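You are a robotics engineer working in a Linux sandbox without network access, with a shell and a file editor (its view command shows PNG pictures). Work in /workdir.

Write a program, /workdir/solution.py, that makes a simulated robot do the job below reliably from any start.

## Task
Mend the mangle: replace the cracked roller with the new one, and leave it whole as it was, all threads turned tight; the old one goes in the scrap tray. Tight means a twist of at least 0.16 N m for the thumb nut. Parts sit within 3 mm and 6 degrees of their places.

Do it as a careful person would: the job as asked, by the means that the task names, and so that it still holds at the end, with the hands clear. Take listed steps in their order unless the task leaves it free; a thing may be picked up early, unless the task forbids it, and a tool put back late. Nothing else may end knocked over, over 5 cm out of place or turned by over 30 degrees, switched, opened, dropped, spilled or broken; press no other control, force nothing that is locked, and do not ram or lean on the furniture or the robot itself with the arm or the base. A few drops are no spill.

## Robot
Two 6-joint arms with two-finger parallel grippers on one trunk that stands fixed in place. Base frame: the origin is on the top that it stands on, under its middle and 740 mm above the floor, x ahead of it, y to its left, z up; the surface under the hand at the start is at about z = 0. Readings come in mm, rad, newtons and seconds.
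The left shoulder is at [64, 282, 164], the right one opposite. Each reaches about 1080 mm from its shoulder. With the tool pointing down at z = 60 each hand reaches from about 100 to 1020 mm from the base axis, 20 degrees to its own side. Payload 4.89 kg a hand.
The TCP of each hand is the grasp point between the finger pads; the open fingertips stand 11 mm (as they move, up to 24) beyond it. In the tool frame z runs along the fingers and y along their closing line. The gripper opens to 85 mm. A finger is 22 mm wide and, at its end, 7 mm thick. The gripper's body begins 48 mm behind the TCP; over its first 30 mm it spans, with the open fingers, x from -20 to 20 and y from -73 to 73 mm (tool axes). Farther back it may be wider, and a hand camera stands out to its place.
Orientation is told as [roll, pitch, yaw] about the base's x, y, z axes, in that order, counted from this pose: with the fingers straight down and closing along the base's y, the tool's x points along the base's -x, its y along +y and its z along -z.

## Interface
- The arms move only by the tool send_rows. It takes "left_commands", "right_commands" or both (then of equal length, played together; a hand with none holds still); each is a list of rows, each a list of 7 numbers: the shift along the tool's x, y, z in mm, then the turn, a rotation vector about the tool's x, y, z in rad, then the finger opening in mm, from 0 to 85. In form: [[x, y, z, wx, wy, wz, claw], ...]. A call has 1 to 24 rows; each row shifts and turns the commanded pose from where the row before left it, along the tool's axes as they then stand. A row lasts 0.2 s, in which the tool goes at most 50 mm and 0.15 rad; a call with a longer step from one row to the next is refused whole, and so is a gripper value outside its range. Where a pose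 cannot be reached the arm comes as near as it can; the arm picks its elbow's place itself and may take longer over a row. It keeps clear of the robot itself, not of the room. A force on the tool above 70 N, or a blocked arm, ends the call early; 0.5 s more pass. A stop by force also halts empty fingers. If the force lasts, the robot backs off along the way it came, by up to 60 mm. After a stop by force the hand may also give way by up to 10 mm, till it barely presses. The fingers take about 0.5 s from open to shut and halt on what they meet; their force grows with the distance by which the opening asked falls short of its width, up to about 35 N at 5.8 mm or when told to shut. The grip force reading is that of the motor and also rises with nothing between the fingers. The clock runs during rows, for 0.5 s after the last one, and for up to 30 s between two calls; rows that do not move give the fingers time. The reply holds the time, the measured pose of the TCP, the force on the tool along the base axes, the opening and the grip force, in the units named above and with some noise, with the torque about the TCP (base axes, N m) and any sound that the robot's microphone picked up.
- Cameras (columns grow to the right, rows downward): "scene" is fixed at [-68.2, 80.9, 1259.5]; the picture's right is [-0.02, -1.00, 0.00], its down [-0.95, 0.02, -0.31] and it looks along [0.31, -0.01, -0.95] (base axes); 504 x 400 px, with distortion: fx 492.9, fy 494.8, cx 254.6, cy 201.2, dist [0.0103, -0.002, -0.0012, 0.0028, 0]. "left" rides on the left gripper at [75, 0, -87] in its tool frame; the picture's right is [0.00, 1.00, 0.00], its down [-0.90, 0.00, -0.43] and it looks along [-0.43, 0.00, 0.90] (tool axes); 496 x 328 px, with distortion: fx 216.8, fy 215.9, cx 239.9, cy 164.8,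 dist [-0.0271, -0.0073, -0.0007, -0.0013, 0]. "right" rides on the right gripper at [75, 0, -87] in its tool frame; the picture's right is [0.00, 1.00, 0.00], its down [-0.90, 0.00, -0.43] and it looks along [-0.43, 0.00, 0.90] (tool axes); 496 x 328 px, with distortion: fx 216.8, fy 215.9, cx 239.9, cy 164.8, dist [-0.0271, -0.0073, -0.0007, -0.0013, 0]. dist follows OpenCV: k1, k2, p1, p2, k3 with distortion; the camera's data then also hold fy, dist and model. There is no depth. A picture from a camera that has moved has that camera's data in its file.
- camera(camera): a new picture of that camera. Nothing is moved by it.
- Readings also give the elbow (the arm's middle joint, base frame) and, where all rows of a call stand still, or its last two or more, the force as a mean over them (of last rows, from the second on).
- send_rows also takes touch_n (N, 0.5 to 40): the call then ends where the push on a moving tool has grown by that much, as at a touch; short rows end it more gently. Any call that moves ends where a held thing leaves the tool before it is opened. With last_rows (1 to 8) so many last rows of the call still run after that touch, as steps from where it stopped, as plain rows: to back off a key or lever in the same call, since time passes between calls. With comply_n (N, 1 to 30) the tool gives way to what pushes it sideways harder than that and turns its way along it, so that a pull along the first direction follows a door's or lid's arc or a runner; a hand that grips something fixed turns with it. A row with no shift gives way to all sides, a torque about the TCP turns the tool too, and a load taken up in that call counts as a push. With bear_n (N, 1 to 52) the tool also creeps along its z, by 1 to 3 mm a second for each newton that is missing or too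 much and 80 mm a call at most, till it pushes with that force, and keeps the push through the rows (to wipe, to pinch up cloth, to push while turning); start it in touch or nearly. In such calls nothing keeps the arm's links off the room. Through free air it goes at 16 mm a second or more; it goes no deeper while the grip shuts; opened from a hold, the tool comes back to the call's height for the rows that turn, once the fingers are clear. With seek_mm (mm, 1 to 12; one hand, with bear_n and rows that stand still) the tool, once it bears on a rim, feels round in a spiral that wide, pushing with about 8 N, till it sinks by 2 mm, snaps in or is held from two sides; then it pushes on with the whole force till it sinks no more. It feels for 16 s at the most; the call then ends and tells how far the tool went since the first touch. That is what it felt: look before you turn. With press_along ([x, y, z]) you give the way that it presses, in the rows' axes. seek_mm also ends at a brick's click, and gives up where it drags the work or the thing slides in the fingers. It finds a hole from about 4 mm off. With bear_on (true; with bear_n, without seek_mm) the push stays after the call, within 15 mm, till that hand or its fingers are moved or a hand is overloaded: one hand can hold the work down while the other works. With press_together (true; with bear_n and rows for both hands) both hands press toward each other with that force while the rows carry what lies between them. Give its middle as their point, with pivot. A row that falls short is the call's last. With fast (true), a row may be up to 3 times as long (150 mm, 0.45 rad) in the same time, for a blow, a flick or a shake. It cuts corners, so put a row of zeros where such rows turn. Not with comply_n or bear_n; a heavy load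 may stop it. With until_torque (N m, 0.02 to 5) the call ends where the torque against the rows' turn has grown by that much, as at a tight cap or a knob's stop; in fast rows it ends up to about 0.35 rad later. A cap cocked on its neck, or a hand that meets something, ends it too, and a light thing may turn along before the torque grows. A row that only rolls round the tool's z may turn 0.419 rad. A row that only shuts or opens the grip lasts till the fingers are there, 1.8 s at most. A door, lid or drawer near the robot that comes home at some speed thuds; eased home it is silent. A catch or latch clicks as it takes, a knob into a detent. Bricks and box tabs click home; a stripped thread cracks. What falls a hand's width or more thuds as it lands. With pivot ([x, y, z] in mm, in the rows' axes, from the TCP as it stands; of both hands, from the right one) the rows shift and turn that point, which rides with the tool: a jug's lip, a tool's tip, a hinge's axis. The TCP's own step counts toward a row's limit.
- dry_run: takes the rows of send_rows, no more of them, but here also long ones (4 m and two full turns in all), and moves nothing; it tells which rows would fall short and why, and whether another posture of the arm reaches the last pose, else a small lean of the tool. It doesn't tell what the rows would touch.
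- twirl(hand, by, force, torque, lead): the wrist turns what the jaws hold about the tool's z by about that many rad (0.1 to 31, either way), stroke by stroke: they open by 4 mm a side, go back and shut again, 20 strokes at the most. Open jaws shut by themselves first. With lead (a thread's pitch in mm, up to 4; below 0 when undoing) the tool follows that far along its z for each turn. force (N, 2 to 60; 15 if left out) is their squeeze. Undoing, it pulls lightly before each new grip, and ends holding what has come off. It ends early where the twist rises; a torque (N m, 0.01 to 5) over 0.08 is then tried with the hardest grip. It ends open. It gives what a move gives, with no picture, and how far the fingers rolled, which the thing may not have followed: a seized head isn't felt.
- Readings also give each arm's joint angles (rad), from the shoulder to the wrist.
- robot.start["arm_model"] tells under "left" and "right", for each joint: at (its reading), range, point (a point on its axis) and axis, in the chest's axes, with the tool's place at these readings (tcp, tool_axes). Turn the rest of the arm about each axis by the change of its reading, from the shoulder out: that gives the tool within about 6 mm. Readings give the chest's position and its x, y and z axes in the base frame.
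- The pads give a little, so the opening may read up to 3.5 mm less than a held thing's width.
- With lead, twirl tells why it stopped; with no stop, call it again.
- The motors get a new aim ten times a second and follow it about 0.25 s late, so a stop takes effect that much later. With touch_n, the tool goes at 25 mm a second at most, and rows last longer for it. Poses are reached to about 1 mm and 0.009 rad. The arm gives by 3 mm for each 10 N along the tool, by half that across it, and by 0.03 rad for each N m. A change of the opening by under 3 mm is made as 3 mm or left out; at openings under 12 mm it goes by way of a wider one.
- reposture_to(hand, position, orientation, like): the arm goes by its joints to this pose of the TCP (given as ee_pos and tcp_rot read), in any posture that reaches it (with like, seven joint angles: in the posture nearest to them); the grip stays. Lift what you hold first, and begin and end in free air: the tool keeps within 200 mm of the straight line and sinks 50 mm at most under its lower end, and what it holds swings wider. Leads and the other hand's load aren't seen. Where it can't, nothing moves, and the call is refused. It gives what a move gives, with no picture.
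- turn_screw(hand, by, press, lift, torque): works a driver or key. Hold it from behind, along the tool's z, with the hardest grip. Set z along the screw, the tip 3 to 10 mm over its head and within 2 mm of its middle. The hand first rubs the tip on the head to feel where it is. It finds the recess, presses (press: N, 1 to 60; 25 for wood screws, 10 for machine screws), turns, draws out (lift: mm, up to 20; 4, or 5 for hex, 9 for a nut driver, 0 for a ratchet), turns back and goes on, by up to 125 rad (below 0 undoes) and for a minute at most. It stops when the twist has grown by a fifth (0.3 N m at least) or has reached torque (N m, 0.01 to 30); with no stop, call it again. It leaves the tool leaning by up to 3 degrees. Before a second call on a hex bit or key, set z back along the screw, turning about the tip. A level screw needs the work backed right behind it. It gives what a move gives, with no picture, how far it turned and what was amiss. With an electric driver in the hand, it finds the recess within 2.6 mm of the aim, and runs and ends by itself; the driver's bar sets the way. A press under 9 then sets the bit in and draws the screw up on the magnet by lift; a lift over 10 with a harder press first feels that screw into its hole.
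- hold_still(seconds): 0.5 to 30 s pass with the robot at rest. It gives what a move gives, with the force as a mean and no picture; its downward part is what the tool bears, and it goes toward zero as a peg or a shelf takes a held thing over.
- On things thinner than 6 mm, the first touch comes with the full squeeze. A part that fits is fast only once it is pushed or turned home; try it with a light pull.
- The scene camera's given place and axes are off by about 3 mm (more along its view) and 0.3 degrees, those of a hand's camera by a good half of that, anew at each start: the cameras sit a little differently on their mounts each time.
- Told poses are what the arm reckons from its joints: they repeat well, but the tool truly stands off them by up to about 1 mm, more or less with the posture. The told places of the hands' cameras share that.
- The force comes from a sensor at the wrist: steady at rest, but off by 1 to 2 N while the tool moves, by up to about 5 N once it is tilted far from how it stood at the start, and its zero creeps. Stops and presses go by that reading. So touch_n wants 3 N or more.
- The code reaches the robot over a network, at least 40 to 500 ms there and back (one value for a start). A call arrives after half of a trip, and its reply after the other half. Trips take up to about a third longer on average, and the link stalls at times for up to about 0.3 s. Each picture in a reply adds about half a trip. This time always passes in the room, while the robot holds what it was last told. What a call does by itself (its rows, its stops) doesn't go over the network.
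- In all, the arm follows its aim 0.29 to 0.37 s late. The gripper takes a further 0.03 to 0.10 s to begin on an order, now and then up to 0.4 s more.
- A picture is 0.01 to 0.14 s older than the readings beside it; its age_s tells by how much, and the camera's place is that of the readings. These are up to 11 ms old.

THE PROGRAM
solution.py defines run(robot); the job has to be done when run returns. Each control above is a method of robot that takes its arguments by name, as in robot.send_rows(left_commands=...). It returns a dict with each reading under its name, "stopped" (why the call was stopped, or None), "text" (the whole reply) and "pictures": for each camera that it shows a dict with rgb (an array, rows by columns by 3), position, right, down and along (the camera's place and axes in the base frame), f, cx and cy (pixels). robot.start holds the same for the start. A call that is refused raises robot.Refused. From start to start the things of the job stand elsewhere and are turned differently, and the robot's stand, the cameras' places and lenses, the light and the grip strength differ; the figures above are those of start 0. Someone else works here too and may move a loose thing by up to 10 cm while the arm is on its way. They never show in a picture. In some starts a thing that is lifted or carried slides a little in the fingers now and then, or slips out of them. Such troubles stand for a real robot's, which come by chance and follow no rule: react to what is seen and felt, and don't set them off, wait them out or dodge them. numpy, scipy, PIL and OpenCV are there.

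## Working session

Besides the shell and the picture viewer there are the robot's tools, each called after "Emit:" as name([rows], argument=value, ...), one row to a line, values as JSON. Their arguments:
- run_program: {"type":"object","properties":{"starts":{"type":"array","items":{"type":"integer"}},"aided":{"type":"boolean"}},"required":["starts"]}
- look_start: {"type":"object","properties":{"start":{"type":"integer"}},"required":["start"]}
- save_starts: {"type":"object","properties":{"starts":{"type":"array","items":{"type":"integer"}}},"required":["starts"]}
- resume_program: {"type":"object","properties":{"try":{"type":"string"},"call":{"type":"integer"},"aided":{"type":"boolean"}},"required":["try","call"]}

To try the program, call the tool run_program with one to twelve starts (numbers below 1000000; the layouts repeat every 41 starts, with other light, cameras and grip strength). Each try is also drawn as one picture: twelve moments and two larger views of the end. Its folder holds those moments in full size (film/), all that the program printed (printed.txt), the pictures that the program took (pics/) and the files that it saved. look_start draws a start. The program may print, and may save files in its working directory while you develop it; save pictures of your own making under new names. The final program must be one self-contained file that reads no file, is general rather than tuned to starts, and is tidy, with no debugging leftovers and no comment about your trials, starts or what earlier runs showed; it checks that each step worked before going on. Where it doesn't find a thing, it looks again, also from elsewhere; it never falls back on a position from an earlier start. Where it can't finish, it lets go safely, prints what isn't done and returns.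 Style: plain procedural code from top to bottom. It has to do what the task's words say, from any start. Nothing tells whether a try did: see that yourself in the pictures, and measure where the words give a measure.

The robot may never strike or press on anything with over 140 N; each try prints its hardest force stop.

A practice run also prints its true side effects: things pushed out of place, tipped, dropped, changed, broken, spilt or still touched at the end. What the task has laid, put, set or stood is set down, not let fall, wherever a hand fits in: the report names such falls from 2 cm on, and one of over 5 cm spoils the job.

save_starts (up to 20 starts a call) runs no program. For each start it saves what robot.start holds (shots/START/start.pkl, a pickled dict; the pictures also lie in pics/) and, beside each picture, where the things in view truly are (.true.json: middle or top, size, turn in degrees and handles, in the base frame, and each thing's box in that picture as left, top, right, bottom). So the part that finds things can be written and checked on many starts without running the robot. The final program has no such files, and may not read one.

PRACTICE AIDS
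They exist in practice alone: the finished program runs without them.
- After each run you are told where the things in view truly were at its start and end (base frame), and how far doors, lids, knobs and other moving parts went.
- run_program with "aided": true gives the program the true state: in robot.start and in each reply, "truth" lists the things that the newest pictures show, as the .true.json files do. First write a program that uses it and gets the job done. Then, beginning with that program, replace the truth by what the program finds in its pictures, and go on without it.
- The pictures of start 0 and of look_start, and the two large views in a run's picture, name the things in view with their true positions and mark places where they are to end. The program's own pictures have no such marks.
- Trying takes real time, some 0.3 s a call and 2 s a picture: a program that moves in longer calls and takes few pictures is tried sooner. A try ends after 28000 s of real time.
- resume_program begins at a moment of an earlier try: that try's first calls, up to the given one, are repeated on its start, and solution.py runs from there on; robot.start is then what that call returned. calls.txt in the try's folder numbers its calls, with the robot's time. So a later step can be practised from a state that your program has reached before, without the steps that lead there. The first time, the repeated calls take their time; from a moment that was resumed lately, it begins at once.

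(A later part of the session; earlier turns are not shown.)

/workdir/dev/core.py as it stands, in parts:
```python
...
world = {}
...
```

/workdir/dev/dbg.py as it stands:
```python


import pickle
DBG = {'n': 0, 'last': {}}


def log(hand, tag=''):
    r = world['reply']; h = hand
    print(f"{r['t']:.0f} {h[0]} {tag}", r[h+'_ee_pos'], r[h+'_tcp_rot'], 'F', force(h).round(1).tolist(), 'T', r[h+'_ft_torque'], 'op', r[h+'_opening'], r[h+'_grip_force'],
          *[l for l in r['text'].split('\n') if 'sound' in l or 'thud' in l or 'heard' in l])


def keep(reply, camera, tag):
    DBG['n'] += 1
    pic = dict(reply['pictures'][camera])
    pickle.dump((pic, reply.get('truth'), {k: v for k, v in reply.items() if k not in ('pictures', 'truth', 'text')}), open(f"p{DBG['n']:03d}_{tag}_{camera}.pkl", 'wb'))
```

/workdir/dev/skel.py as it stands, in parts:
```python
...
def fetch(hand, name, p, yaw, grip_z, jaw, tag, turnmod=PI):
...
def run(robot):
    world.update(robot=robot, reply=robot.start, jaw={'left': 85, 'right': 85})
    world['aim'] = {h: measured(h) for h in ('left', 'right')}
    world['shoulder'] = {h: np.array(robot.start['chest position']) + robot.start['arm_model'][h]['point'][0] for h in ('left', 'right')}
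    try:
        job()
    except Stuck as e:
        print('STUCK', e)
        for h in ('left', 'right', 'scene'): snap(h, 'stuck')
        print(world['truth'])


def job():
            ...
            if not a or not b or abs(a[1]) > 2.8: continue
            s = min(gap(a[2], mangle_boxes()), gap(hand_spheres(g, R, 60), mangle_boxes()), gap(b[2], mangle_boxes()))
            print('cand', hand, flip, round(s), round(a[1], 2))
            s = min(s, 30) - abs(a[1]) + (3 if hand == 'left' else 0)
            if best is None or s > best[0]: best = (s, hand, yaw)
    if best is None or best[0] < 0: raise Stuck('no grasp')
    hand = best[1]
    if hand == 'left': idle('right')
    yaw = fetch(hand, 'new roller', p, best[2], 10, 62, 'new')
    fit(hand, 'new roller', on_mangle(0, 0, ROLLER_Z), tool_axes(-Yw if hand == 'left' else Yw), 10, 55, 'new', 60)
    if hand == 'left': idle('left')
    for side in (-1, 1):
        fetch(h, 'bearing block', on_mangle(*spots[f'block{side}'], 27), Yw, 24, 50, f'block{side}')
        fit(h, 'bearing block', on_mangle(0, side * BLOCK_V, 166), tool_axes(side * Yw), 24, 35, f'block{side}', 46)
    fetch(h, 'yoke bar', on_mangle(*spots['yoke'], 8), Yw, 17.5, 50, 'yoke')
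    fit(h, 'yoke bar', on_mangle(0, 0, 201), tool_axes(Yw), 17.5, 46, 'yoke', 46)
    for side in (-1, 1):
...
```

Emit:
run_program(starts=[1,5,14,33], aided=true)

```text
start 1: the program crashed; ended at 13 s after 10 calls; force stops 0; side effects: none; picture: runs/014_start1/film.png
truly, at the start (base frame, mm): new roller middle [398.0, 16.0, 21.0], turned 171.0 degrees; bearing block middle [349.0, -150.0, 166.0], turned -90.0 degrees; bearing block middle [349.0, -349.0, 166.0], turned -90.0 degrees; yoke bar middle [348.0, -249.0, 201.0], turned -90.0 degrees; thumb nut middle [348.0, -113.0, 217.0], turned -90.0 degrees; thumb nut middle [349.0, -387.0, 217.0], turned -90.0 degrees; cracked roller middle [348.0, -249.0, 130.0], turned -90.0 degrees; scrap top [369.0, -595.0, 4.0], turned -90.0 degrees; cranked lower roller middle [348.0, -269.0, 84.0], turned to -12.3 degrees (shut 0.0, open 360.0); mangle leaflet middle [629.0, 49.0, 133.0], turned -90.0 degrees; roller cradle middle [358.0, 80.0, 13.0], turned 0.0 degrees; scrap tray middle [369.0, -595.0, 15.0], turned -90.0 degrees
truly, at the end (base frame, mm): new roller middle [398.0, 16.0, 21.0], turned 171.0 degrees; bearing block middle [349.0, -150.0, 166.0], turned -90.0 degrees; bearing block middle [349.0, -349.0, 166.0], turned -90.0 degrees; yoke bar middle [348.0, -249.0, 201.0], turned -90.0 degrees; thumb nut middle [348.0, -113.0, 217.0], turned -90.0 degrees; thumb nut middle [349.0, -387.0, 217.0], turned -90.0 degrees; cracked roller middle [348.0, -249.0, 130.0], turned -90.0 degrees; scrap top [369.0, -595.0, 4.0], turned -90.0 degrees; cranked lower roller middle [348.0, -269.0, 84.0], turned to -12.3 degrees (shut 0.0, open 360.0); scrap tray middle [369.0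, -595.0, 15.0], turned -90.0 degrees
truly, parts that move: cranked lower roller turns from 0 (shut) to 360 (open) degrees: -12.3 at the start, -12.3 to -12.3 on the way, -12.3 at the end
     seen survey new roller [398.0, 16.0, 21.0] 171.0 95 [-2.0, 44.0]
     seen survey scrap tray [369.0, -595.0, 15.0] -90.0 0 [0.0, 30.0]
origin [ 348.3 -250.     0. ]
Traceback (most recent call last):
  File "solution.py", line 316, in run
    job()
    ~~~^^
  File "solution.py", line 337, in job
    move(h, p, R, pause=2); snap(h, 'calib'); print('model', round(a[0], 3), round(a[1], 3), reading(h, 'joint angles'), wrist_roll(h))
                                                                                             ~~~~~~~^^^^^^^^^^^^^^^^^^^
  File "solution.py", line 114, in reading
    return world['reply'][hand + '_' + name]
           ~~~~~~~~~~~~~~^^^^^^^^^^^^^^^^^^^
KeyError: 'right_joint angles'

start 5: the program crashed; ended at 15 s after 10 calls; force stops 0; side effects: none; picture: runs/014_start5/film.png
truly, at the start (base frame, mm): new roller middle [326.0, 296.0, 21.0], turned 96.0 degrees; bearing block middle [248.0, 250.0, 166.0], turned -90.0 degrees; bearing block middle [248.0, 50.0, 166.0], turned -90.0 degrees; yoke bar middle [247.0, 150.0, 201.0], turned -90.0 degrees; thumb nut middle [248.0, 287.0, 217.0], turned -90.0 degrees; thumb nut middle [248.0, 13.0, 217.0], turned -90.0 degrees; cracked roller middle [249.0, 150.0, 130.0], turned -90.0 degrees; scrap top [268.0, -195.0, 4.0], turned -90.0 degrees; mangle leaflet middle [508.0, 432.0, 133.0], turned -93.0 degrees; cranked lower roller middle [248.0, 131.0, 84.0], turned to 0.0 degrees (shut 0.0, open 360.0)
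truly, at the end (base frame, mm): new roller middle [326.0, 296.0, 21.0], turned 96.0 degrees; bearing block middle [248.0, 250.0, 166.0], turned -90.0 degrees; bearing block middle [248.0, 50.0, 166.0], turned -90.0 degrees; yoke bar middle [247.0, 150.0, 201.0], turned -90.0 degrees; thumb nut middle [248.0, 287.0, 217.0], turned -90.0 degrees; thumb nut middle [248.0, 13.0, 217.0], turned -90.0 degrees; cracked roller middle [249.0, 150.0, 130.0], turned -90.0 degrees; scrap top [268.0, -195.0, 4.0], turned -90.0 degrees; cranked lower roller middle [248.0, 131.0, 84.0], turned to 0.0 degrees (shut 0.0, open 360.0); scrap tray middle [268.0, -195.0, 15.0], turned -90.0 degrees
truly, parts that move: cranked lower roller turns from 0 (shut) to 360 (open) degrees: 0 at the start, 0 to 0 on the way, 0 at the end
     seen survey new roller [326.0, 296.0, 21.0] 96.0 0 [0.0, 42.0]
origin [248.3 150.    0. ]
     seen calib scrap tray [268.0, -195.0, 15.0] -90.0 0 [0.0, 30.0]
Traceback (most recent call last):
  File "solution.py", line 316, in run
    job()
    ~~~^^
  File "solution.py", line 337, in job
    move(h, p, R, pause=2); snap(h, 'calib'); print('model', round(a[0], 3), round(a[1], 3), reading(h, 'joint angles'), wrist_roll(h))
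                                                                                             ~~~~~~~^^^^^^^^^^^^^^^^^^^
  File "solution.py", line 114, in reading
    return world['reply'][hand + '_' + name]
           ~~~~~~~~~~~~~~^^^^^^^^^^^^^^^^^^^
KeyError: 'right_joint angles'

start 14: the program crashed; ended at 13 s after 10 calls; force stops 0; side effects: none; picture: runs/014_start14/film.png
truly, at the start (base frame, mm): new roller middle [232.0, 152.0, 21.0], turned 5.0 degrees; bearing block middle [298.0, 50.0, 166.0], turned -90.0 degrees; bearing block middle [298.0, -150.0, 166.0], turned -90.0 degrees; yoke bar middle [297.0, -50.0, 201.0], turned -90.0 degrees; thumb nut middle [298.0, 87.0, 217.0], turned -90.0 degrees; thumb nut middle [298.0, -187.0, 217.0], turned -90.0 degrees; cracked roller middle [299.0, -50.0, 130.0], turned -90.0 degrees; scrap top [318.0, -395.0, 4.0], turned -90.0 degrees; cranked lower roller middle [298.0, -69.0, 84.0], turned to 0.0 degrees (shut 0.0, open 360.0); mangle leaflet middle [540.0, 202.0, 133.0], turned -93.0 degrees
truly, at the end (base frame, mm): new roller middle [232.0, 152.0, 21.0], turned 5.0 degrees; bearing block middle [298.0, 50.0, 166.0], turned -90.0 degrees; bearing block middle [298.0, -150.0, 166.0], turned -90.0 degrees; yoke bar middle [297.0, -50.0, 201.0], turned -90.0 degrees; thumb nut middle [298.0, 87.0, 217.0], turned -90.0 degrees; thumb nut middle [298.0, -187.0, 217.0], turned -90.0 degrees; cracked roller middle [299.0, -50.0, 130.0], turned -90.0 degrees; scrap top [318.0, -395.0, 4.0], turned -90.0 degrees; cranked lower roller middle [298.0, -69.0, 84.0], turned to 0.0 degrees (shut 0.0, open 360.0); scrap tray middle [318.0, -395.0, 15.0], turned -90.0 degrees
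truly, parts that move: cranked lower roller turns from 0 (shut) to 360 (open) degrees: 0 at the start, 0 to 0 on the way, 0 at the end
     seen survey new roller [232.0, 152.0, 21.0] 5.0 0 [0.0, 42.0]
origin [298.3 -50.    0. ]
     seen calib scrap tray [318.0, -395.0, 15.0] -90.0 0 [0.0, 30.0]
Traceback (most recent call last):
  File "solution.py", line 316, in run
    job()
    ~~~^^
  File "solution.py", line 337, in job
    move(h, p, R, pause=2); snap(h, 'calib'); print('model', round(a[0], 3), round(a[1], 3), reading(h, 'joint angles'), wrist_roll(h))
                                                                                             ~~~~~~~^^^^^^^^^^^^^^^^^^^
  File "solution.py", line 114, in reading
    return world['reply'][hand + '_' + name]
           ~~~~~~~~~~~~~~^^^^^^^^^^^^^^^^^^^
KeyError: 'right_joint angles'

start 33: the program crashed; ended at 13 s after 10 calls; force stops 0; side effects: none; picture: runs/014_start33/film.png
truly, at the start (base frame, mm): new roller middle [312.0, 509.0, 21.0], turned -5.0 degrees; bearing block middle [248.0, 350.0, 166.0], turned -90.0 degrees; bearing block middle [248.0, 150.0, 166.0], turned -90.0 degrees; yoke bar middle [247.0, 250.0, 201.0], turned -90.0 degrees; thumb nut middle [248.0, 387.0, 217.0], turned -90.0 degrees; thumb nut middle [248.0, 113.0, 217.0], turned -90.0 degrees; cracked roller middle [249.0, 250.0, 130.0], turned -90.0 degrees; scrap top [268.0, -95.0, 4.0], turned -90.0 degrees; cranked lower roller middle [248.0, 231.0, 84.0], turned to 0.0 degrees (shut 0.0, open 360.0); mangle leaflet middle [556.0, 633.0, 133.0], turned -92.0 degrees
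truly, at the end (base frame, mm): new roller middle [312.0, 509.0, 21.0], turned -5.0 degrees; bearing block middle [248.0, 350.0, 166.0], turned -90.0 degrees; bearing block middle [248.0, 150.0, 166.0], turned -90.0 degrees; yoke bar middle [247.0, 250.0, 201.0], turned -90.0 degrees; thumb nut middle [248.0, 387.0, 217.0], turned -90.0 degrees; thumb nut middle [248.0, 113.0, 217.0], turned -90.0 degrees; cracked roller middle [249.0, 250.0, 130.0], turned -90.0 degrees; scrap top [268.0, -95.0, 4.0], turned -90.0 degrees; cranked lower roller middle [248.0, 231.0, 84.0], turned to 0.0 degrees (shut 0.0, open 360.0); scrap tray middle [268.0, -95.0, 15.0], turned -90.0 degrees
truly, parts that move: cranked lower roller turns from 0 (shut) to 360 (open) degrees: 0 at the start, 0 to 0 on the way, 0 at the end
     seen survey new roller [312.0, 509.0, 21.0] -5.0 104 [-4.0, 47.0]
origin [248.3 250.    0. ]
     seen calib scrap tray [268.0, -95.0, 15.0] -90.0 0 [0.0, 30.0]
Traceback (most recent call last):
  File "solution.py", line 316, in run
    job()
    ~~~^^
  File "solution.py", line 337, in job
    move(h, p, R, pause=2); snap(h, 'calib'); print('model', round(a[0], 3), round(a[1], 3), reading(h, 'joint angles'), wrist_roll(h))
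                                                                                             ~~~~~~~^^^^^^^^^^^^^^^^^^^
  File "solution.py", line 114, in reading
    return world['reply'][hand + '_' + name]
           ~~~~~~~~~~~~~~^^^^^^^^^^^^^^^^^^^
KeyError: 'right_joint angles'
```

```bash
ls /workdir/runs
```

```text
002_start1
005_start0
006_start0
007_start0
008_start0
009_start0
010_start0
011_start0
012_start0
013_start1
013_start14
013_start33
013_start5
014_start1
014_start14
014_start33
014_start5
```

```bash
cd /workdir && grep -n "camera" dev/dbg.py solution.py | head; cat runs/014_start1/calls.txt | head -20
```

```text
dev/dbg.py:13:def keep(reply, camera, tag):
dev/dbg.py:15:    pic = dict(reply['pictures'][camera])
dev/dbg.py:16:    pickle.dump((pic, reply.get('truth'), {k: v for k, v in reply.items() if k not in ('pictures', 'truth', 'text')}), open(f"p{DBG['n']:03d}_{tag}_{camera}.pkl", 'wb'))
solution.py:37:    """Tool axes for fingers down and the camera looking along yaw."""
solution.py:206:def keep(reply, camera, tag):
solution.py:208:    pic = dict(reply['pictures'][camera])
solution.py:209:    pickle.dump((pic, reply.get('truth'), {k: v for k, v in reply.items() if k not in ('pictures', 'truth', 'text')}), open(f"p{DBG['n']:03d}_{tag}_{camera}.pkl", 'wb'))
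solution.py:213:    r = world['reply'] = world['robot'].camera(camera=hand)
1 2.3 s send_rows
2 2.3 s camera
3 4.9 s send_rows
4 4.9 s camera
5 6.3 s send_rows
6 7.5 s send_rows
7 9.2 s send_rows
8 9.3 s camera
9 12.6 s send_rows
10 12.7 s camera
```

```bash
cd /workdir && python3 - <<'E'
s=open('dev/skel.py').read()
s=s.replace("r = world['reply'] = world['robot'].camera(camera=hand)","r = world['robot'].camera(camera=hand)")
open('dev/skel.py','w').write(s)
s=open('dev/dbg.py').read()
s=s.replace("{k: v for k, v in reply.items() if k not in ('pictures', 'truth', 'text')}","{k: v for k, v in world['reply'].items() if k not in ('pictures', 'truth', 'text', 'arm_model')}")
open('dev/dbg.py','w').write(s)
E
cat dev/core.py dev/dbg.py dev/skel.py > solution.py; grep -n "camera(camera" solution.py; rm -rf runs/013_* runs/014_*
```

```text
213:    r = world['robot'].camera(camera=hand)
```

Emit:
run_program(starts=[1,5,14,33], aided=true)

```text
start 1: the program ran to its end; ended at 366 s after 219 calls; force stops 0; side effects: none; picture: runs/015_start1/film.png
truly, at the start (base frame, mm): new roller middle [398.0, 16.0, 21.0], turned 171.0 degrees; bearing block middle [349.0, -150.0, 166.0], turned -90.0 degrees; bearing block middle [349.0, -349.0, 166.0], turned -90.0 degrees; yoke bar middle [348.0, -249.0, 201.0], turned -90.0 degrees; thumb nut middle [348.0, -113.0, 217.0], turned -90.0 degrees; thumb nut middle [349.0, -387.0, 217.0], turned -90.0 degrees; cracked roller middle [348.0, -249.0, 130.0], turned -90.0 degrees; scrap top [369.0, -595.0, 4.0], turned -90.0 degrees; cranked lower roller middle [348.0, -269.0, 84.0], turned to -12.3 degrees (shut 0.0, open 360.0); mangle leaflet middle [629.0, 49.0, 133.0], turned -90.0 degrees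; roller cradle middle [358.0, 80.0, 13.0], turned 0.0 degrees; scrap tray middle [369.0, -595.0, 15.0], turned -90.0 degrees
truly, at the end (base frame, mm): new roller middle [398.0, 16.0, 21.0], turned 171.0 degrees; bearing block middle [488.0, -324.0, 27.0], turned -90.0 degrees; bearing block middle [587.0, -581.0, 27.0], turned 90.0 degrees; yoke bar middle [588.0, -389.0, 8.0], turned -90.0 degrees; thumb nut middle [479.0, -390.0, 8.0], turned -33.0 degrees; thumb nut middle [479.0, -459.0, 8.0], turned 41.0 degrees; cracked roller middle [371.0, -591.0, 25.0], turned 180.0 degrees; scrap top [369.0, -595.0, 4.0], turned -90.0 degrees; roller cradle middle [358.0, 79.0, 13.0], turned 0.0 degrees; mangle leaflet middle [629.0, 49.0, 133.0], turned -90.0 degrees; cranked lower roller middle [348.0, -269.0, 84.0], turned to -12.4 degrees (shut 0.0, open 360.0)
truly, parts that move: cranked lower roller turns from 0 (shut) to 360 (open) degrees: -12.3 at the start, -12.4 to -12.3 on the way, -12.4 at the end
180.0 29 [-3.0, 54.0]
cand right 0 0 -2.32
cand right 3.141592653589793 0 0.82
cand left 0 55 2.68
cand left 3.141592653589793 55 -0.46
324 l STOP stopped in row 9 (left hand): the force on the tool changed by as much as was asked; the commanded p [398.1, 15.1, 44.1] [0.002, -0.005, -0.155] F [-0.1, -0.9, 1.3] T [0.01, -0.01, 0.0] op 62.3 0.0
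338 l STOP stopped in row 9 (left hand): the force on the tool changed by as much as was asked; the commanded p [398.8, 16.3, 44.5] [-0.007, -0.003, -0.162] F [0.4, -0.7, 0.8] T [0.04, 0.02, -0.01] op 62.3 0.4
351 l STOP stopped in row 9 (left hand): the force on the tool changed by as much as was asked; the commanded p [398.4, 15.8, 44.3] [0.002, -0.005, -0.154] F [0.1, -0.2, 0.6] T [0.02, -0.03, -0.03] op 62.3 0.3
365 l STOP stopped in row 10 (left hand): the force on the tool changed by as much as was asked; the commanded  [398.5, 15.4, 44.1] [0.003, 0.0, -0.154] F [0.0, -1.1, 1.2] T [0.04, 0.01, -0.01] op 62.3 0.0
STUCK fetch
[{'name': 'new roller', 'centre': [398.0, 16.0, 21.0], 'size': [228.0, 42.0, 42.0], 'yaw': 171.0, 'tilt': 95, 'foot_top_z': [-2.0, 44.0]}, {'name': 'bearing block', 'centre': [488.0, -324.0, 27.0], 'size': [25.0, 32.0, 54.0], 'yaw': -90.0, 'tilt': 0, 'foot_top_z': [0.0, 54.0]}, {'name': 'bearing block', 'centre': [587.0, -581.0, 27.0], 'size': [25.0, 32.0, 54.0], 'yaw': 90.0, 'tilt': 0, 'foot_top_z': [0.0, 54.0]}, {'name': 'yoke bar', 'centre': [588.0, -389.0, 8.0], 'size': [304.0, 32.0, 16.0], 'yaw': -90.0, 'tilt': 0, 'foot_top_z': [0.0, 16.0]}, {'name': 'thumb nut', 'centre': [479.0, -390.0, 8.0], 'size': [30.0, 30.0, 16.0], 'yaw': -33.0, 'tilt': 0, 'foot_top_z': [0.0, 16.0]}, {'name': 'thumb nut', 'centre': [479.0, -459.0, 8.0], 'size': [30.0, 30.0, 16.0], 'yaw': 41.0, 'tilt': 0, 'foot_top_z': [0.0, 16.0]}, {'name': 'cracked roller', 'centre': [371.0, -591.0, 25.0], 'size': [228.0, 42.0, 42.0], 'yaw': 180.0, 'tilt': 29, 'foot_top_z': [-3.0, 54.0]}, {'name': 'scrap', 'top': [369.0, -595.0, 4.0], 'size': [109.0, 274.0], 'yaw': -90.0}, {'name': 'roller cradle', 'centre': [358.0, 79.0, 13.0], 'size': [140.0, 60.0, 26.0], 'yaw': 0.0, 'tilt': 0, 'foot_top_z':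 [0.0, 26.0]}, {'name': 'mangle leaflet', 'centre': [629.0, 49.0, 133.0], 'size': [420.0, 193.0, 265.0], 'yaw': -90.0, 'tilt': 0, 'foot_top_z': [0.0, 265.0]}, {'name': 'cranked lower roller', 'centre': [348.0, -269.0, 84.0], 'moves': 'turns', 'axis': [0.0, -1.0, 0.0], 'pivot': [348.0, -250.0, 88.0], 'now': -12.4, 'shut_open': [0.0, 360.0]}]

start 5: the program ran to its end; ended at 109 s after 46 calls; force stops 0; side effects: none; picture: runs/015_start5/film.png
truly, at the start (base frame, mm): new roller middle [326.0, 296.0, 21.0], turned 96.0 degrees; bearing block middle [248.0, 250.0, 166.0], turned -90.0 degrees; bearing block middle [248.0, 50.0, 166.0], turned -90.0 degrees; yoke bar middle [247.0, 150.0, 201.0], turned -90.0 degrees; thumb nut middle [248.0, 287.0, 217.0], turned -90.0 degrees; thumb nut middle [248.0, 13.0, 217.0], turned -90.0 degrees; cracked roller middle [249.0, 150.0, 130.0], turned -90.0 degrees; scrap top [268.0, -195.0, 4.0], turned -90.0 degrees; mangle leaflet middle [508.0, 432.0, 133.0], turned -93.0 degrees; cranked lower roller middle [248.0, 131.0, 84.0], turned to 0.0 degrees (shut 0.0, open 360.0)
truly, at the end (base frame, mm): new roller middle [326.0, 296.0, 21.0], turned 96.0 degrees; bearing block middle [248.0, 250.0, 166.0], turned -90.0 degrees; bearing block middle [248.0, 50.0, 166.0], turned -90.0 degrees; yoke bar middle [248.0, 150.0, 201.0], turned -90.0 degrees; thumb nut middle [248.0, 287.0, 217.0], turned -90.0 degrees; thumb nut middle [232.0, -101.0, 14.0], turned -168.0 degrees; cracked roller middle [248.0, 150.0, 130.0], turned -90.0 degrees; scrap top [268.0, -195.0, 4.0], turned -90.0 degrees; cranked lower roller middle [248.0, 131.0, 84.0], turned to -3.7 degrees (shut 0.0, open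 360.0); scrap tray middle [268.0, -195.0, 15.0], turned -90.0 degrees
truly, parts that move: cranked lower roller turns from 0 (shut) to 360 (open) degrees: 0 at the start, -3.7 to 0 on the way, -3.7 at the end
     seen survey new roller [326.0, 296.0, 21.0] 96.0 0 [0.0, 42.0]
origin [248.3 150.    0. ]
     seen calib scrap tray [268.0, -195.0, 15.0] -90.0 0 [0.0, 30.0]
model 0.873 2.444 [0.871, -0.073, 0.0, 1.84, 1.765, 1.567, 2.436] 2.436
model 0.873 0.873 [0.874, -0.073, 0.0, 1.841, 1.77, 1.574, 0.873] 0.873
model 0.873 -0.698 [0.873, -0.075, 0.0, 1.843, 1.77, 1.567, -0.696] -0.696
model 0.873 -2.259 [0.873, -0.075, 0.0, 1.843, 1.77, 1.569, -2.26] -2.26
94 r pull 5 [248.9, 13.4, 244.4] [0.002, 0.003, -2.51] F [-1.3, 2.4, -5.3] T [0.03, -0.12, 0.0] op 29.2 44.0
102 r pull 6 [249.0, 13.0, 247.4] [-0.002, 0.0, -2.513] F [-0.4, 0.2, -0.9] T [0.01, 0.0, -0.03] op 27.5 43.8
   inhand nutoff [-1.4  0.3 20.4] yaw 58.0 tilt 0 ft [219.0, 235.0] op 27.5
108 r STOP stopped in row 10 (right hand): the held thing left the tool; the commanded pose is now the measured [330.2, -32.5, 276.8] [0.003, 0.002, 2.39] F [-0.9, 0.0, -0.1] T [-0.01, -0.14, -0.01] op 0.0 31.5 heard: thud
STUCK travel
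     seen stuck thumb nut [232.0, -101.0, 14.0] -168.0 90 [-6.0, 33.0]
[{'name': 'new roller', 'centre': [326.0, 296.0, 21.0], 'size': [228.0, 42.0, 42.0], 'yaw': 96.0, 'tilt': 0, 'foot_top_z': [0.0, 42.0]}, {'name': 'bearing block', 'centre': [248.0, 250.0, 166.0], 'size': [25.0, 32.0, 54.0], 'yaw': -90.0, 'tilt': 0, 'foot_top_z': [139.0, 193.0]}, {'name': 'bearing block', 'centre': [248.0, 50.0, 166.0], 'size': [25.0, 32.0, 54.0], 'yaw': -90.0, 'tilt': 0, 'foot_top_z': [139.0, 193.0]}, {'name': 'yoke bar', 'centre': [248.0, 150.0, 201.0], 'size': [304.0, 32.0, 16.0], 'yaw': -90.0, 'tilt': 0, 'foot_top_z': [193.0, 209.0]}, {'name': 'thumb nut', 'centre': [248.0, 287.0, 217.0], 'size': [30.0, 30.0, 16.0], 'yaw': -90.0, 'tilt': 0, 'foot_top_z': [209.0, 225.0]}, {'name': 'thumb nut', 'centre': [232.0, -101.0, 14.0], 'size': [30.0, 30.0, 16.0], 'yaw': -168.0, 'tilt': 90, 'foot_top_z': [-6.0, 33.0]}, {'name': 'cracked roller', 'centre': [248.0, 150.0, 130.0], 'size': [228.0, 42.0, 42.0], 'yaw': -90.0, 'tilt': 4, 'foot_top_z': [107.0, 152.0]}, {'name': 'scrap', 'top': [268.0, -195.0, 4.0], 'size': [109.0, 274.0], 'yaw': -90.0}, {'name': 'cranked lower roller', 'centre': [248.0, 131.0, 84.0], 'moves': 'turns', 'axis': [0.0, -1.0, 0.0], 'pivot': [248.0, 150.0, 88.0], 'now': -3.7, 'shut_open': [0.0, 360.0]}, {'name': 'scrap tray', 'centre': [268.0, -195.0, 15.0], 'size': [115.0, 280.0, 30.0], 'yaw': -90.0, 'tilt': 0, 'foot_top_z': [0.0, 30.0]}]

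start 14: the program ran to its end; ended at 556 s after 321 calls; force stops 0; side effects: none; picture: runs/015_start14/film.png
truly, at the start (base frame, mm): new roller middle [232.0, 152.0, 21.0], turned 5.0 degrees; bearing block middle [298.0, 50.0, 166.0], turned -90.0 degrees; bearing block middle [298.0, -150.0, 166.0], turned -90.0 degrees; yoke bar middle [297.0, -50.0, 201.0], turned -90.0 degrees; thumb nut middle [298.0, 87.0, 217.0], turned -90.0 degrees; thumb nut middle [298.0, -187.0, 217.0], turned -90.0 degrees; cracked roller middle [299.0, -50.0, 130.0], turned -90.0 degrees; scrap top [318.0, -395.0, 4.0], turned -90.0 degrees; cranked lower roller middle [298.0, -69.0, 84.0], turned to 0.0 degrees (shut 0.0, open 360.0); mangle leaflet middle [540.0, 202.0, 133.0], turned -93.0 degrees
truly, at the end (base frame, mm): new roller middle [297.0, -51.0, 130.0], turned -90.0 degrees; bearing block middle [299.0, 50.0, 166.0], turned -90.0 degrees; bearing block middle [299.0, -150.0, 166.0], turned -90.0 degrees; yoke bar middle [298.0, -50.0, 201.0], turned -90.0 degrees; thumb nut middle [298.0, 87.0, 225.0], turned -158.0 degrees; thumb nut middle [298.0, -187.0, 225.0], turned -119.0 degrees; cracked roller middle [317.0, -400.0, 25.0], turned 179.0 degrees; scrap top [318.0, -395.0, 4.0], turned -90.0 degrees
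truly, parts that move: cranked lower roller turns from 0 (shut) to 360 (open) degrees: 0 at the start, -0.8 to 0 on the way, -0.8 at the end
50.0, 189.5] [0.0, 0.002, 1.572] F [-0.4, 0.3, 0.6] T [-0.07, -0.01, 0.03] op 32.0 34.5
   inhand block1_in [-0.  -0.4 23.5] yaw -90.0 tilt 0 ft [139.0, 193.0] op 32.0
463 r grip yoke [538.3, -189.7, 25.5] [0.001, -0.002, 1.567] F [-0.5, 0.0, 0.1] T [-0.01, -0.06, 0.02] op 32.0 35.1
   inhand yoke_grip [ 0.3  0.3 17.5] yaw -90.0 tilt 0 ft [0.0, 16.0] op 32.0
   inhand yoke_over [ 0.6  0.3 19.5] yaw -90.0 tilt 0 ft [237.0, 253.0] op 32.0
475 r STOP stopped in row 11 (right hand): the force on the tool changed by as much as was asked; the commanded [298.5, -50.1, 223.9] [-0.004, 0.004, 1.573] F [-0.3, 0.4, 0.6] T [0.01, -0.02, 0.03] op 32.0 35.3
477 r bear [298.7, -50.3, 223.9] [0.002, 0.002, 1.572] F [-0.1, -0.1, 2.9] T [-0.36, 0.0, -0.01] op 32.0 35.5
479 r STOP stopped in row 3 (right hand): the force on the tool changed by as much as was asked; the commanded  [298.7, -50.5, 224.3] [0.002, -0.002, 1.572] F [-0.5, 0.7, 0.4] T [-0.25, -0.05, -0.01] op 32.0 34.5
480 r bear [298.7, -50.5, 224.3] [0.002, -0.002, 1.572] F [-0.8, 0.6, 2.6] T [-0.28, -0.07, -0.01] op 32.0 34.9
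483 r STOP stopped in row 3 (right hand): the force on the tool changed by as much as was asked; the commanded  [298.4, -50.0, 220.4] [0.002, -0.017, 1.574] F [-0.1, -0.8, 0.5] T [-0.01, 0.0, 0.0] op 32.0 34.7
   inhand yoke_in [ 0.3  0.4 19.4] yaw -90.0 tilt 0 ft [193.0, 209.0] op 32.0
501 r grip nut-1 [428.0, -260.0, 27.3] [0.001, 0.0, 1.567] F [0.0, -0.0, 0.8] T [-0.02, 0.01, 0.02] op 29.2 34.7
   inhand nut-1_grip [ 0.  -0.  19.3] yaw -33.0 tilt 0 ft [0.0, 16.0] op 29.2
   inhand nut-1_over [-0.6  0.2 19. ] yaw -122.0 tilt 0 ft [238.0, 254.0] op 29.2
513 r STOP stopped in row 6 (right hand): the force on the tool changed by as much as was asked; the commanded  [298.0, -187.0, 244.2] [-0.002, 0.004, 0.005] F [-0.3, 0.7, 0.7] T [-0.18, -0.05, -0.1] op 28.8 33.6
   inhand nut-1_in [-0.1  0.  19.2] yaw -119.0 tilt 0 ft [217.0, 233.0] op 28.8
535 r grip nut1 [428.2, -188.7, 26.7] [0.007, 0.0, 1.572] F [0.0, 0.2, 0.7] T [-0.02, 0.07, 0.01] op 27.5 34.8
   inhand nut1_grip [ 0.3  0.1 18.7] yaw -68.0 tilt 0 ft [0.0, 16.0] op 27.5
   inhand nut1_over [ 0.4  0.1 22. ] yaw -158.0 tilt 0 ft [236.0, 252.0] op 27.5
547 r STOP stopped in row 7 (right hand): the force on the tool changed by as much as was asked; the commanded  [297.7, 86.9, 247.5] [-0.002, -0.004, 0.004] F [-0.1, -0.3, 0.8] T [0.01, 0.03, 0.02] op 27.5 35.1
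   inhand nut1_in [-0.2  0.1 22.5] yaw -158.0 tilt 0 ft [217.0, 233.0] op 27.5

start 33: the program ran to its end; ended at 308 s after 170 calls; force stops 0; side effects: none; picture: runs/015_start33/film.png
truly, at the start (base frame, mm): new roller middle [312.0, 509.0, 21.0], turned -5.0 degrees; bearing block middle [248.0, 350.0, 166.0], turned -90.0 degrees; bearing block middle [248.0, 150.0, 166.0], turned -90.0 degrees; yoke bar middle [247.0, 250.0, 201.0], turned -90.0 degrees; thumb nut middle [248.0, 387.0, 217.0], turned -90.0 degrees; thumb nut middle [248.0, 113.0, 217.0], turned -90.0 degrees; cracked roller middle [249.0, 250.0, 130.0], turned -90.0 degrees; scrap top [268.0, -95.0, 4.0], turned -90.0 degrees; cranked lower roller middle [248.0, 231.0, 84.0], turned to 0.0 degrees (shut 0.0, open 360.0); mangle leaflet middle [556.0, 633.0, 133.0], turned -92.0 degrees
truly, at the end (base frame, mm): new roller middle [312.0, 509.0, 21.0], turned -5.0 degrees; bearing block middle [388.0, 175.0, 27.0], turned -90.0 degrees; bearing block middle [488.0, -80.0, 27.0], turned 90.0 degrees; yoke bar middle [488.0, 110.0, 8.0], turned -90.0 degrees; thumb nut middle [378.0, 111.0, 8.0], turned -78.0 degrees; thumb nut middle [378.0, 41.0, 8.0], turned -68.0 degrees; cracked roller middle [267.0, -101.0, 25.0], turned -180.0 degrees; scrap top [268.0, -95.0, 4.0], turned -90.0 degrees; scrap tray middle [268.0, -95.0, 15.0], turned -90.0 degrees; cranked lower roller middle [248.0, 231.0, 84.0], turned to 0.4 degrees (shut 0.0, open 360.0)
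truly, parts that move: cranked lower roller turns from 0 (shut) to 360 (open) degrees: 0 at the start, 0 to 0.4 on the way, 0.4 at the end
]
   inhand block_grip [ 0.7  0.3 24.3] yaw -90.0 tilt 0 ft [139.0, 193.0] op 31.9
     seen block1_carried bearing block [388.0, 174.0, 41.0] -90.0 0 [14.0, 68.0]
   inhand block1_carried [ 0.6 -0.2 24.4] yaw -90.0 tilt 0 ft [14.0, 68.0] op 31.9
277 r STOP stopped in row 6 (right hand): the force on the tool changed by as much as was asked; the commanded  [388.0, 175.1, 51.3] [0.004, -0.004, 1.572] F [0.3, 0.2, 0.2] T [0.02, 0.01, 0.0] op 31.9 34.1
     seen block1_put bearing block [388.0, 175.0, 27.0] -90.0 0 [0.0, 54.0]
   inhand old_grip [-0.1  0.4 10.6] yaw -90.0 tilt 3 ft [108.0, 152.0] op 41.5
     seen old_carried cracked roller [268.0, -94.0, 39.0] -180.0 3 [16.0, 62.0]
   inhand old_carried [-0.1  0.4 11. ] yaw -180.0 tilt 3 ft [16.0, 62.0] op 41.5
306 r STOP stopped in row 6 (right hand): the force on the tool changed by as much as was asked; the commanded  [267.4, -95.0, 36.3] [0.004, 0.002, 0.005] F [-0.4, 0.1, -4.7] T [-0.01, -0.06, -0.02] op 41.5 34.3
     seen old_put cracked roller [267.0, -101.0, 25.0] -180.0 20 [-2.0, 52.0]
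cand left 0 -18 0.95
cand left 3.141592653589793 -18 -2.19
STUCK no grasp
[{'name': 'new roller', 'centre': [312.0, 509.0, 21.0], 'size': [228.0, 42.0, 42.0], 'yaw': -5.0, 'tilt': 104, 'foot_top_z': [-4.0, 47.0]}, {'name': 'bearing block', 'centre': [388.0, 175.0, 27.0], 'size': [25.0, 32.0, 54.0], 'yaw': -90.0, 'tilt': 0, 'foot_top_z': [0.0, 54.0]}, {'name': 'bearing block', 'centre': [488.0, -80.0, 27.0], 'size': [25.0, 32.0, 54.0], 'yaw': 90.0, 'tilt': 0, 'foot_top_z': [0.0, 54.0]}, {'name': 'yoke bar', 'centre': [488.0, 110.0, 8.0], 'size': [304.0, 32.0, 16.0], 'yaw': -90.0, 'tilt': 0, 'foot_top_z': [0.0, 16.0]}, {'name': 'thumb nut', 'centre': [378.0, 111.0, 8.0], 'size': [30.0, 30.0, 16.0], 'yaw': -78.0, 'tilt': 0, 'foot_top_z': [0.0, 16.0]}, {'name': 'thumb nut', 'centre': [378.0, 41.0, 8.0], 'size': [30.0, 30.0, 16.0], 'yaw': -68.0, 'tilt': 0, 'foot_top_z': [0.0, 16.0]}, {'name': 'cracked roller', 'centre': [267.0, -101.0, 25.0], 'size': [228.0, 42.0, 42.0], 'yaw': -180.0, 'tilt': 20, 'foot_top_z': [-2.0, 52.0]}, {'name': 'scrap', 'top': [268.0, -95.0, 4.0], 'size': [109.0, 274.0], 'yaw': -90.0}, {'name': 'scrap tray', 'centre': [268.0, -95.0, 15.0], 'size': [115.0, 280.0, 30.0], 'yaw': -90.0, 'tilt': 0, 'foot_top_z': [0.0, 30.0]}, {'name': 'cranked lower roller', 'centre': [248.0, 231.0, 84.0], 'moves': 'turns', 'axis': [0.0, -1.0, 0.0], 'pivot': [248.0, 250.0, 88.0], 'now': 0.4, 'shut_open': [0.0, 360.0]}]
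```

```bash
ls /workdir/runs
```

```text
002_start1
005_start0
006_start0
007_start0
008_start0
009_start0
010_start0
011_start0
012_start0
015_start1
015_start14
015_start33
015_start5
```

```bash
cd /workdir && cat runs/015_start5/calls.txt | tail -12; grep -v seen runs/015_start14/printed.txt | cut -c1-200 | grep -E "inhand|STOP" | cut -c1-150 | head -70
```

```text
35 84.5 s send_rows
36 88.8 s send_rows
37 93.5 s send_rows
38 97.8 s send_rows
39 102.5 s send_rows
40 102.6 s camera
41 104.2 s send_rows
42 105.2 s send_rows
43 108.0 s send_rows
44 108.2 s camera
45 108.5 s camera
46 108.8 s camera
   inhand nutoff [ 0.2 -0.3 20. ] yaw 63.0 tilt 0 ft [219.0, 236.0] op 29.2
   inhand nut-1_carried [-0.  -0.3 19.2] yaw -33.0 tilt 0 ft [15.0, 31.0] op 29.2
112 r STOP stopped in row 6 (right hand): the force on the tool changed by as much as was asked; the commanded  [427.9, -259.8, 27.3] [-0.001, 0.002, 
   inhand nutoff [-0.8 -0.1 19.3] yaw 59.0 tilt 0 ft [220.0, 236.0] op 27.5
   inhand nut1_carried [-1.  -0.6 19.3] yaw -68.0 tilt 0 ft [14.0, 30.0] op 27.5
199 r STOP stopped in row 6 (right hand): the force on the tool changed by as much as was asked; the commanded  [428.5, -190.0, 27.6] [0.0, 0.0, 1.573
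   inhand yoke_grip [ 0.2 -0.2 17.2] yaw -90.0 tilt 1 ft [193.0, 209.0] op 32.0
   inhand yoke_carried [ 0.6  0.1 17. ] yaw -90.0 tilt 1 ft [14.0, 33.0] op 32.0
230 r STOP stopped in row 6 (right hand): the force on the tool changed by as much as was asked; the commanded  [538.5, -189.7, 25.5] [0.003, -0.004, 
   inhand block_grip [-0.5 -0.1 24. ] yaw -90.0 tilt 0 ft [139.0, 193.0] op 32.0
   inhand block-1_carried [-0.3 -0.4 24.4] yaw 90.0 tilt 1 ft [14.0, 69.0] op 32.0
267 r STOP stopped in row 6 (right hand): the force on the tool changed by as much as was asked; the commanded  [538.1, -380.3, 51.2] [0.005, 0.002, 1
   inhand block_grip [ 0.  -0.2 24. ] yaw -90.0 tilt 1 ft [139.0, 193.0] op 32.0
   inhand block1_carried [ 0.6  0.4 24.4] yaw -90.0 tilt 1 ft [14.0, 69.0] op 32.0
299 r STOP stopped in row 6 (right hand): the force on the tool changed by as much as was asked; the commanded  [438.3, -124.7, 51.3] [0.002, 0.0, 1.5
   inhand old_grip [ 0.2  0.1 10.2] yaw -90.0 tilt 0 ft [109.0, 151.0] op 42.0
   inhand old_carried [ 0.7  0.2 10.3] yaw 179.0 tilt 0 ft [19.0, 62.0] op 41.5
329 r STOP stopped in row 6 (right hand): the force on the tool changed by as much as was asked; the commanded  [317.2, -395.3, 35.0] [-0.002, -0.006,
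   inhand new_grip [ 0.5  0.  10.5] yaw 5.0 tilt 0 ft [0.0, 42.0] op 41.5
   inhand new_over [-0.3 -0.7  9.6] yaw -90.0 tilt 1 ft [163.0, 206.0] op 41.5
370 l STOP stopped in row 13 (left hand): the force on the tool changed by as much as was asked; the commanded  [298.3, -50.5, 140.0] [0.002, 0.003, -
   inhand new_in [-0.5 -0.3 10. ] yaw -90.0 tilt 1 ft [109.0, 151.0] op 41.5
   inhand block-1_grip [-0.1 -0.2 23.7] yaw 90.0 tilt 0 ft [0.0, 54.0] op 32.0
   inhand block-1_over [-0.8 -0.2 27.1] yaw -90.0 tilt 0 ft [170.0, 224.0] op 32.0
411 r STOP stopped in row 9 (right hand): the force on the tool changed by as much as was asked; the commanded  [298.3, -150.1, 193.6] [0.002, -0.003,
   inhand block-1_in [-0.8  0.6 27.6] yaw -90.0 tilt 0 ft [139.0, 193.0] op 32.0
   inhand block1_grip [ 0.6  0.1 23.6] yaw -90.0 tilt 0 ft [0.0, 54.0] op 32.0
   inhand block1_over [-0.3 -0.5 23. ] yaw -90.0 tilt 0 ft [175.0, 229.0] op 32.0
444 r STOP stopped in row 9 (right hand): the force on the tool changed by as much as was asked; the commanded  [298.6, 50.0, 189.5] [0.0, 0.002, 1.57
   inhand block1_in [-0.  -0.4 23.5] yaw -90.0 tilt 0 ft [139.0, 193.0] op 32.0
   inhand yoke_grip [ 0.3  0.3 17.5] yaw -90.0 tilt 0 ft [0.0, 16.0] op 32.0
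   inhand yoke_over [ 0.6  0.3 19.5] yaw -90.0 tilt 0 ft [237.0, 253.0] op 32.0
475 r STOP stopped in row 11 (right hand): the force on the tool changed by as much as was asked; the commanded [298.5, -50.1, 223.9] [-0.004, 0.004, 
479 r STOP stopped in row 3 (right hand): the force on the tool changed by as much as was asked; the commanded  [298.7, -50.5, 224.3] [0.002, -0.002, 
483 r STOP stopped in row 3 (right hand): the force on the tool changed by as much as was asked; the commanded  [298.4, -50.0, 220.4] [0.002, -0.017, 
   inhand yoke_in [ 0.3  0.4 19.4] yaw -90.0 tilt 0 ft [193.0, 209.0] op 32.0
   inhand nut-1_grip [ 0.  -0.  19.3] yaw -33.0 tilt 0 ft [0.0, 16.0] op 29.2
   inhand nut-1_over [-0.6  0.2 19. ] yaw -122.0 tilt 0 ft [238.0, 254.0] op 29.2
513 r STOP stopped in row 6 (right hand): the force on the tool changed by as much as was asked; the commanded  [298.0, -187.0, 244.2] [-0.002, 0.004,
   inhand nut-1_in [-0.1  0.  19.2] yaw -119.0 tilt 0 ft [217.0, 233.0] op 28.8
   inhand nut1_grip [ 0.3  0.1 18.7] yaw -68.0 tilt 0 ft [0.0, 16.0] op 27.5
   inhand nut1_over [ 0.4  0.1 22. ] yaw -158.0 tilt 0 ft [236.0, 252.0] op 27.5
547 r STOP stopped in row 7 (right hand): the force on the tool changed by as much as was asked; the commanded  [297.7, 86.9, 247.5] [-0.002, -0.004, 
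   inhand nut1_in [-0.2  0.1 22.5] yaw -158.0 tilt 0 ft [217.0, 233.0] op 27.5
```

View /workdir/runs/015_start5/film.png

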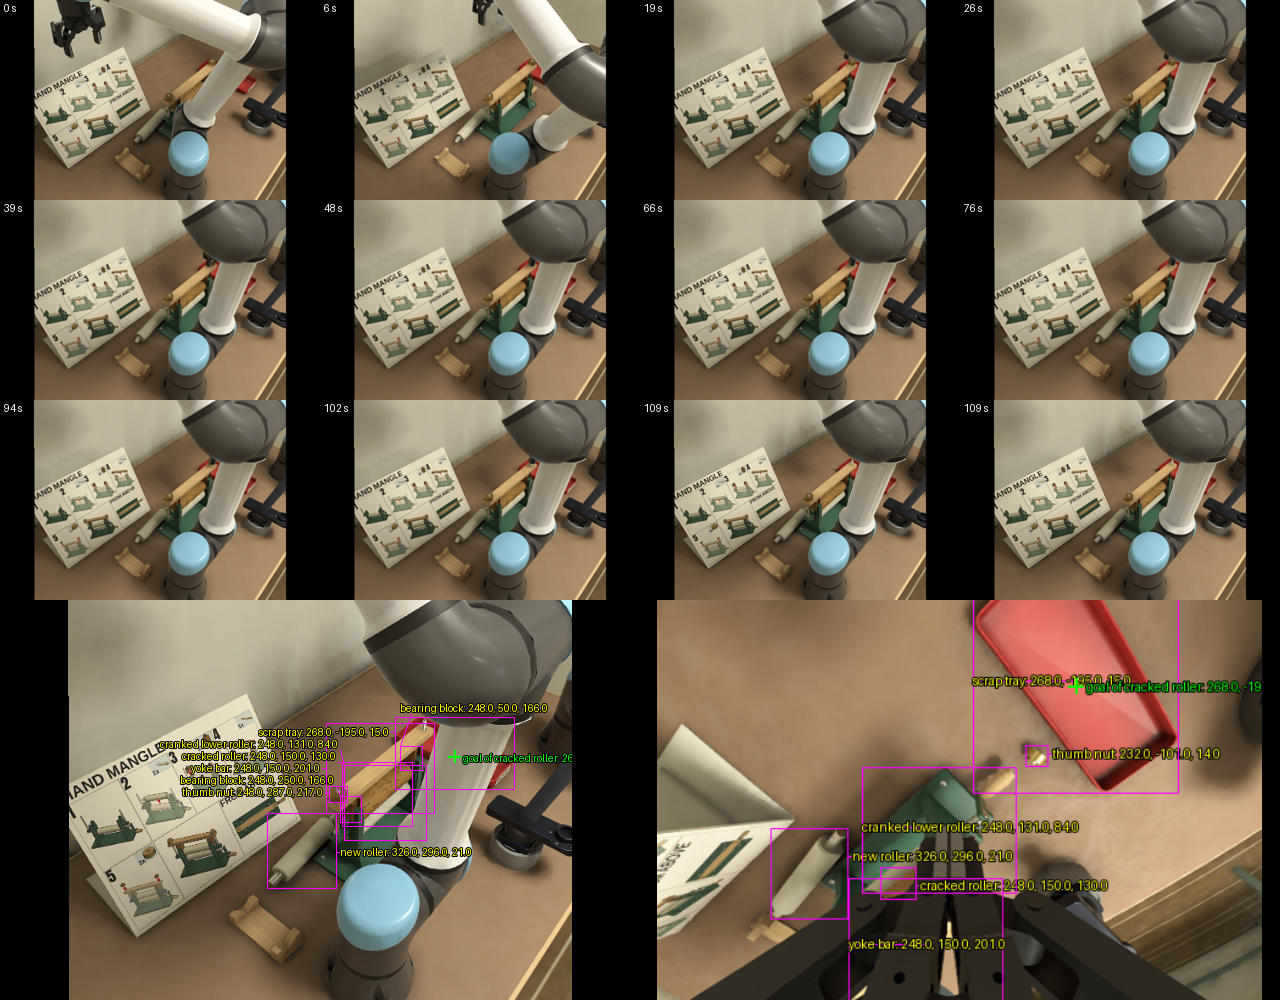

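```bash
cd /workdir && df -h . | tail -1 && du -sh runs/015_start14 && python3 - <<'E'
s=open('dev/dbg.py').read()
s=s.replace("DBG = {'n': 0, 'last': {}}\n","""DBG = {'n': 0, 'last': {}}
say = print


def print(*a):
    with open('log.txt', 'a') as f: say(*a, file=f)
""")
open('dev/dbg.py','w').write(s)
s=open('dev/skel.py').read()
s=s.replace("        print('STUCK', e)\n","        print('STUCK', e); say('STUCK', e)\n")
s=s.replace("    yaw = fetch(hand, 'new roller', p, best[2], 10, 62, 'new')","    yaw = fetch(hand, 'new roller', p, best[2], 10, 54, 'new')")
open('dev/skel.py','w').write(s)
E
cat dev/core.py dev/dbg.py dev/skel.py > solution.py
```

```text
/dev/vda        252G  1.7G   80G   3% /
51M	runs/015_start14
```

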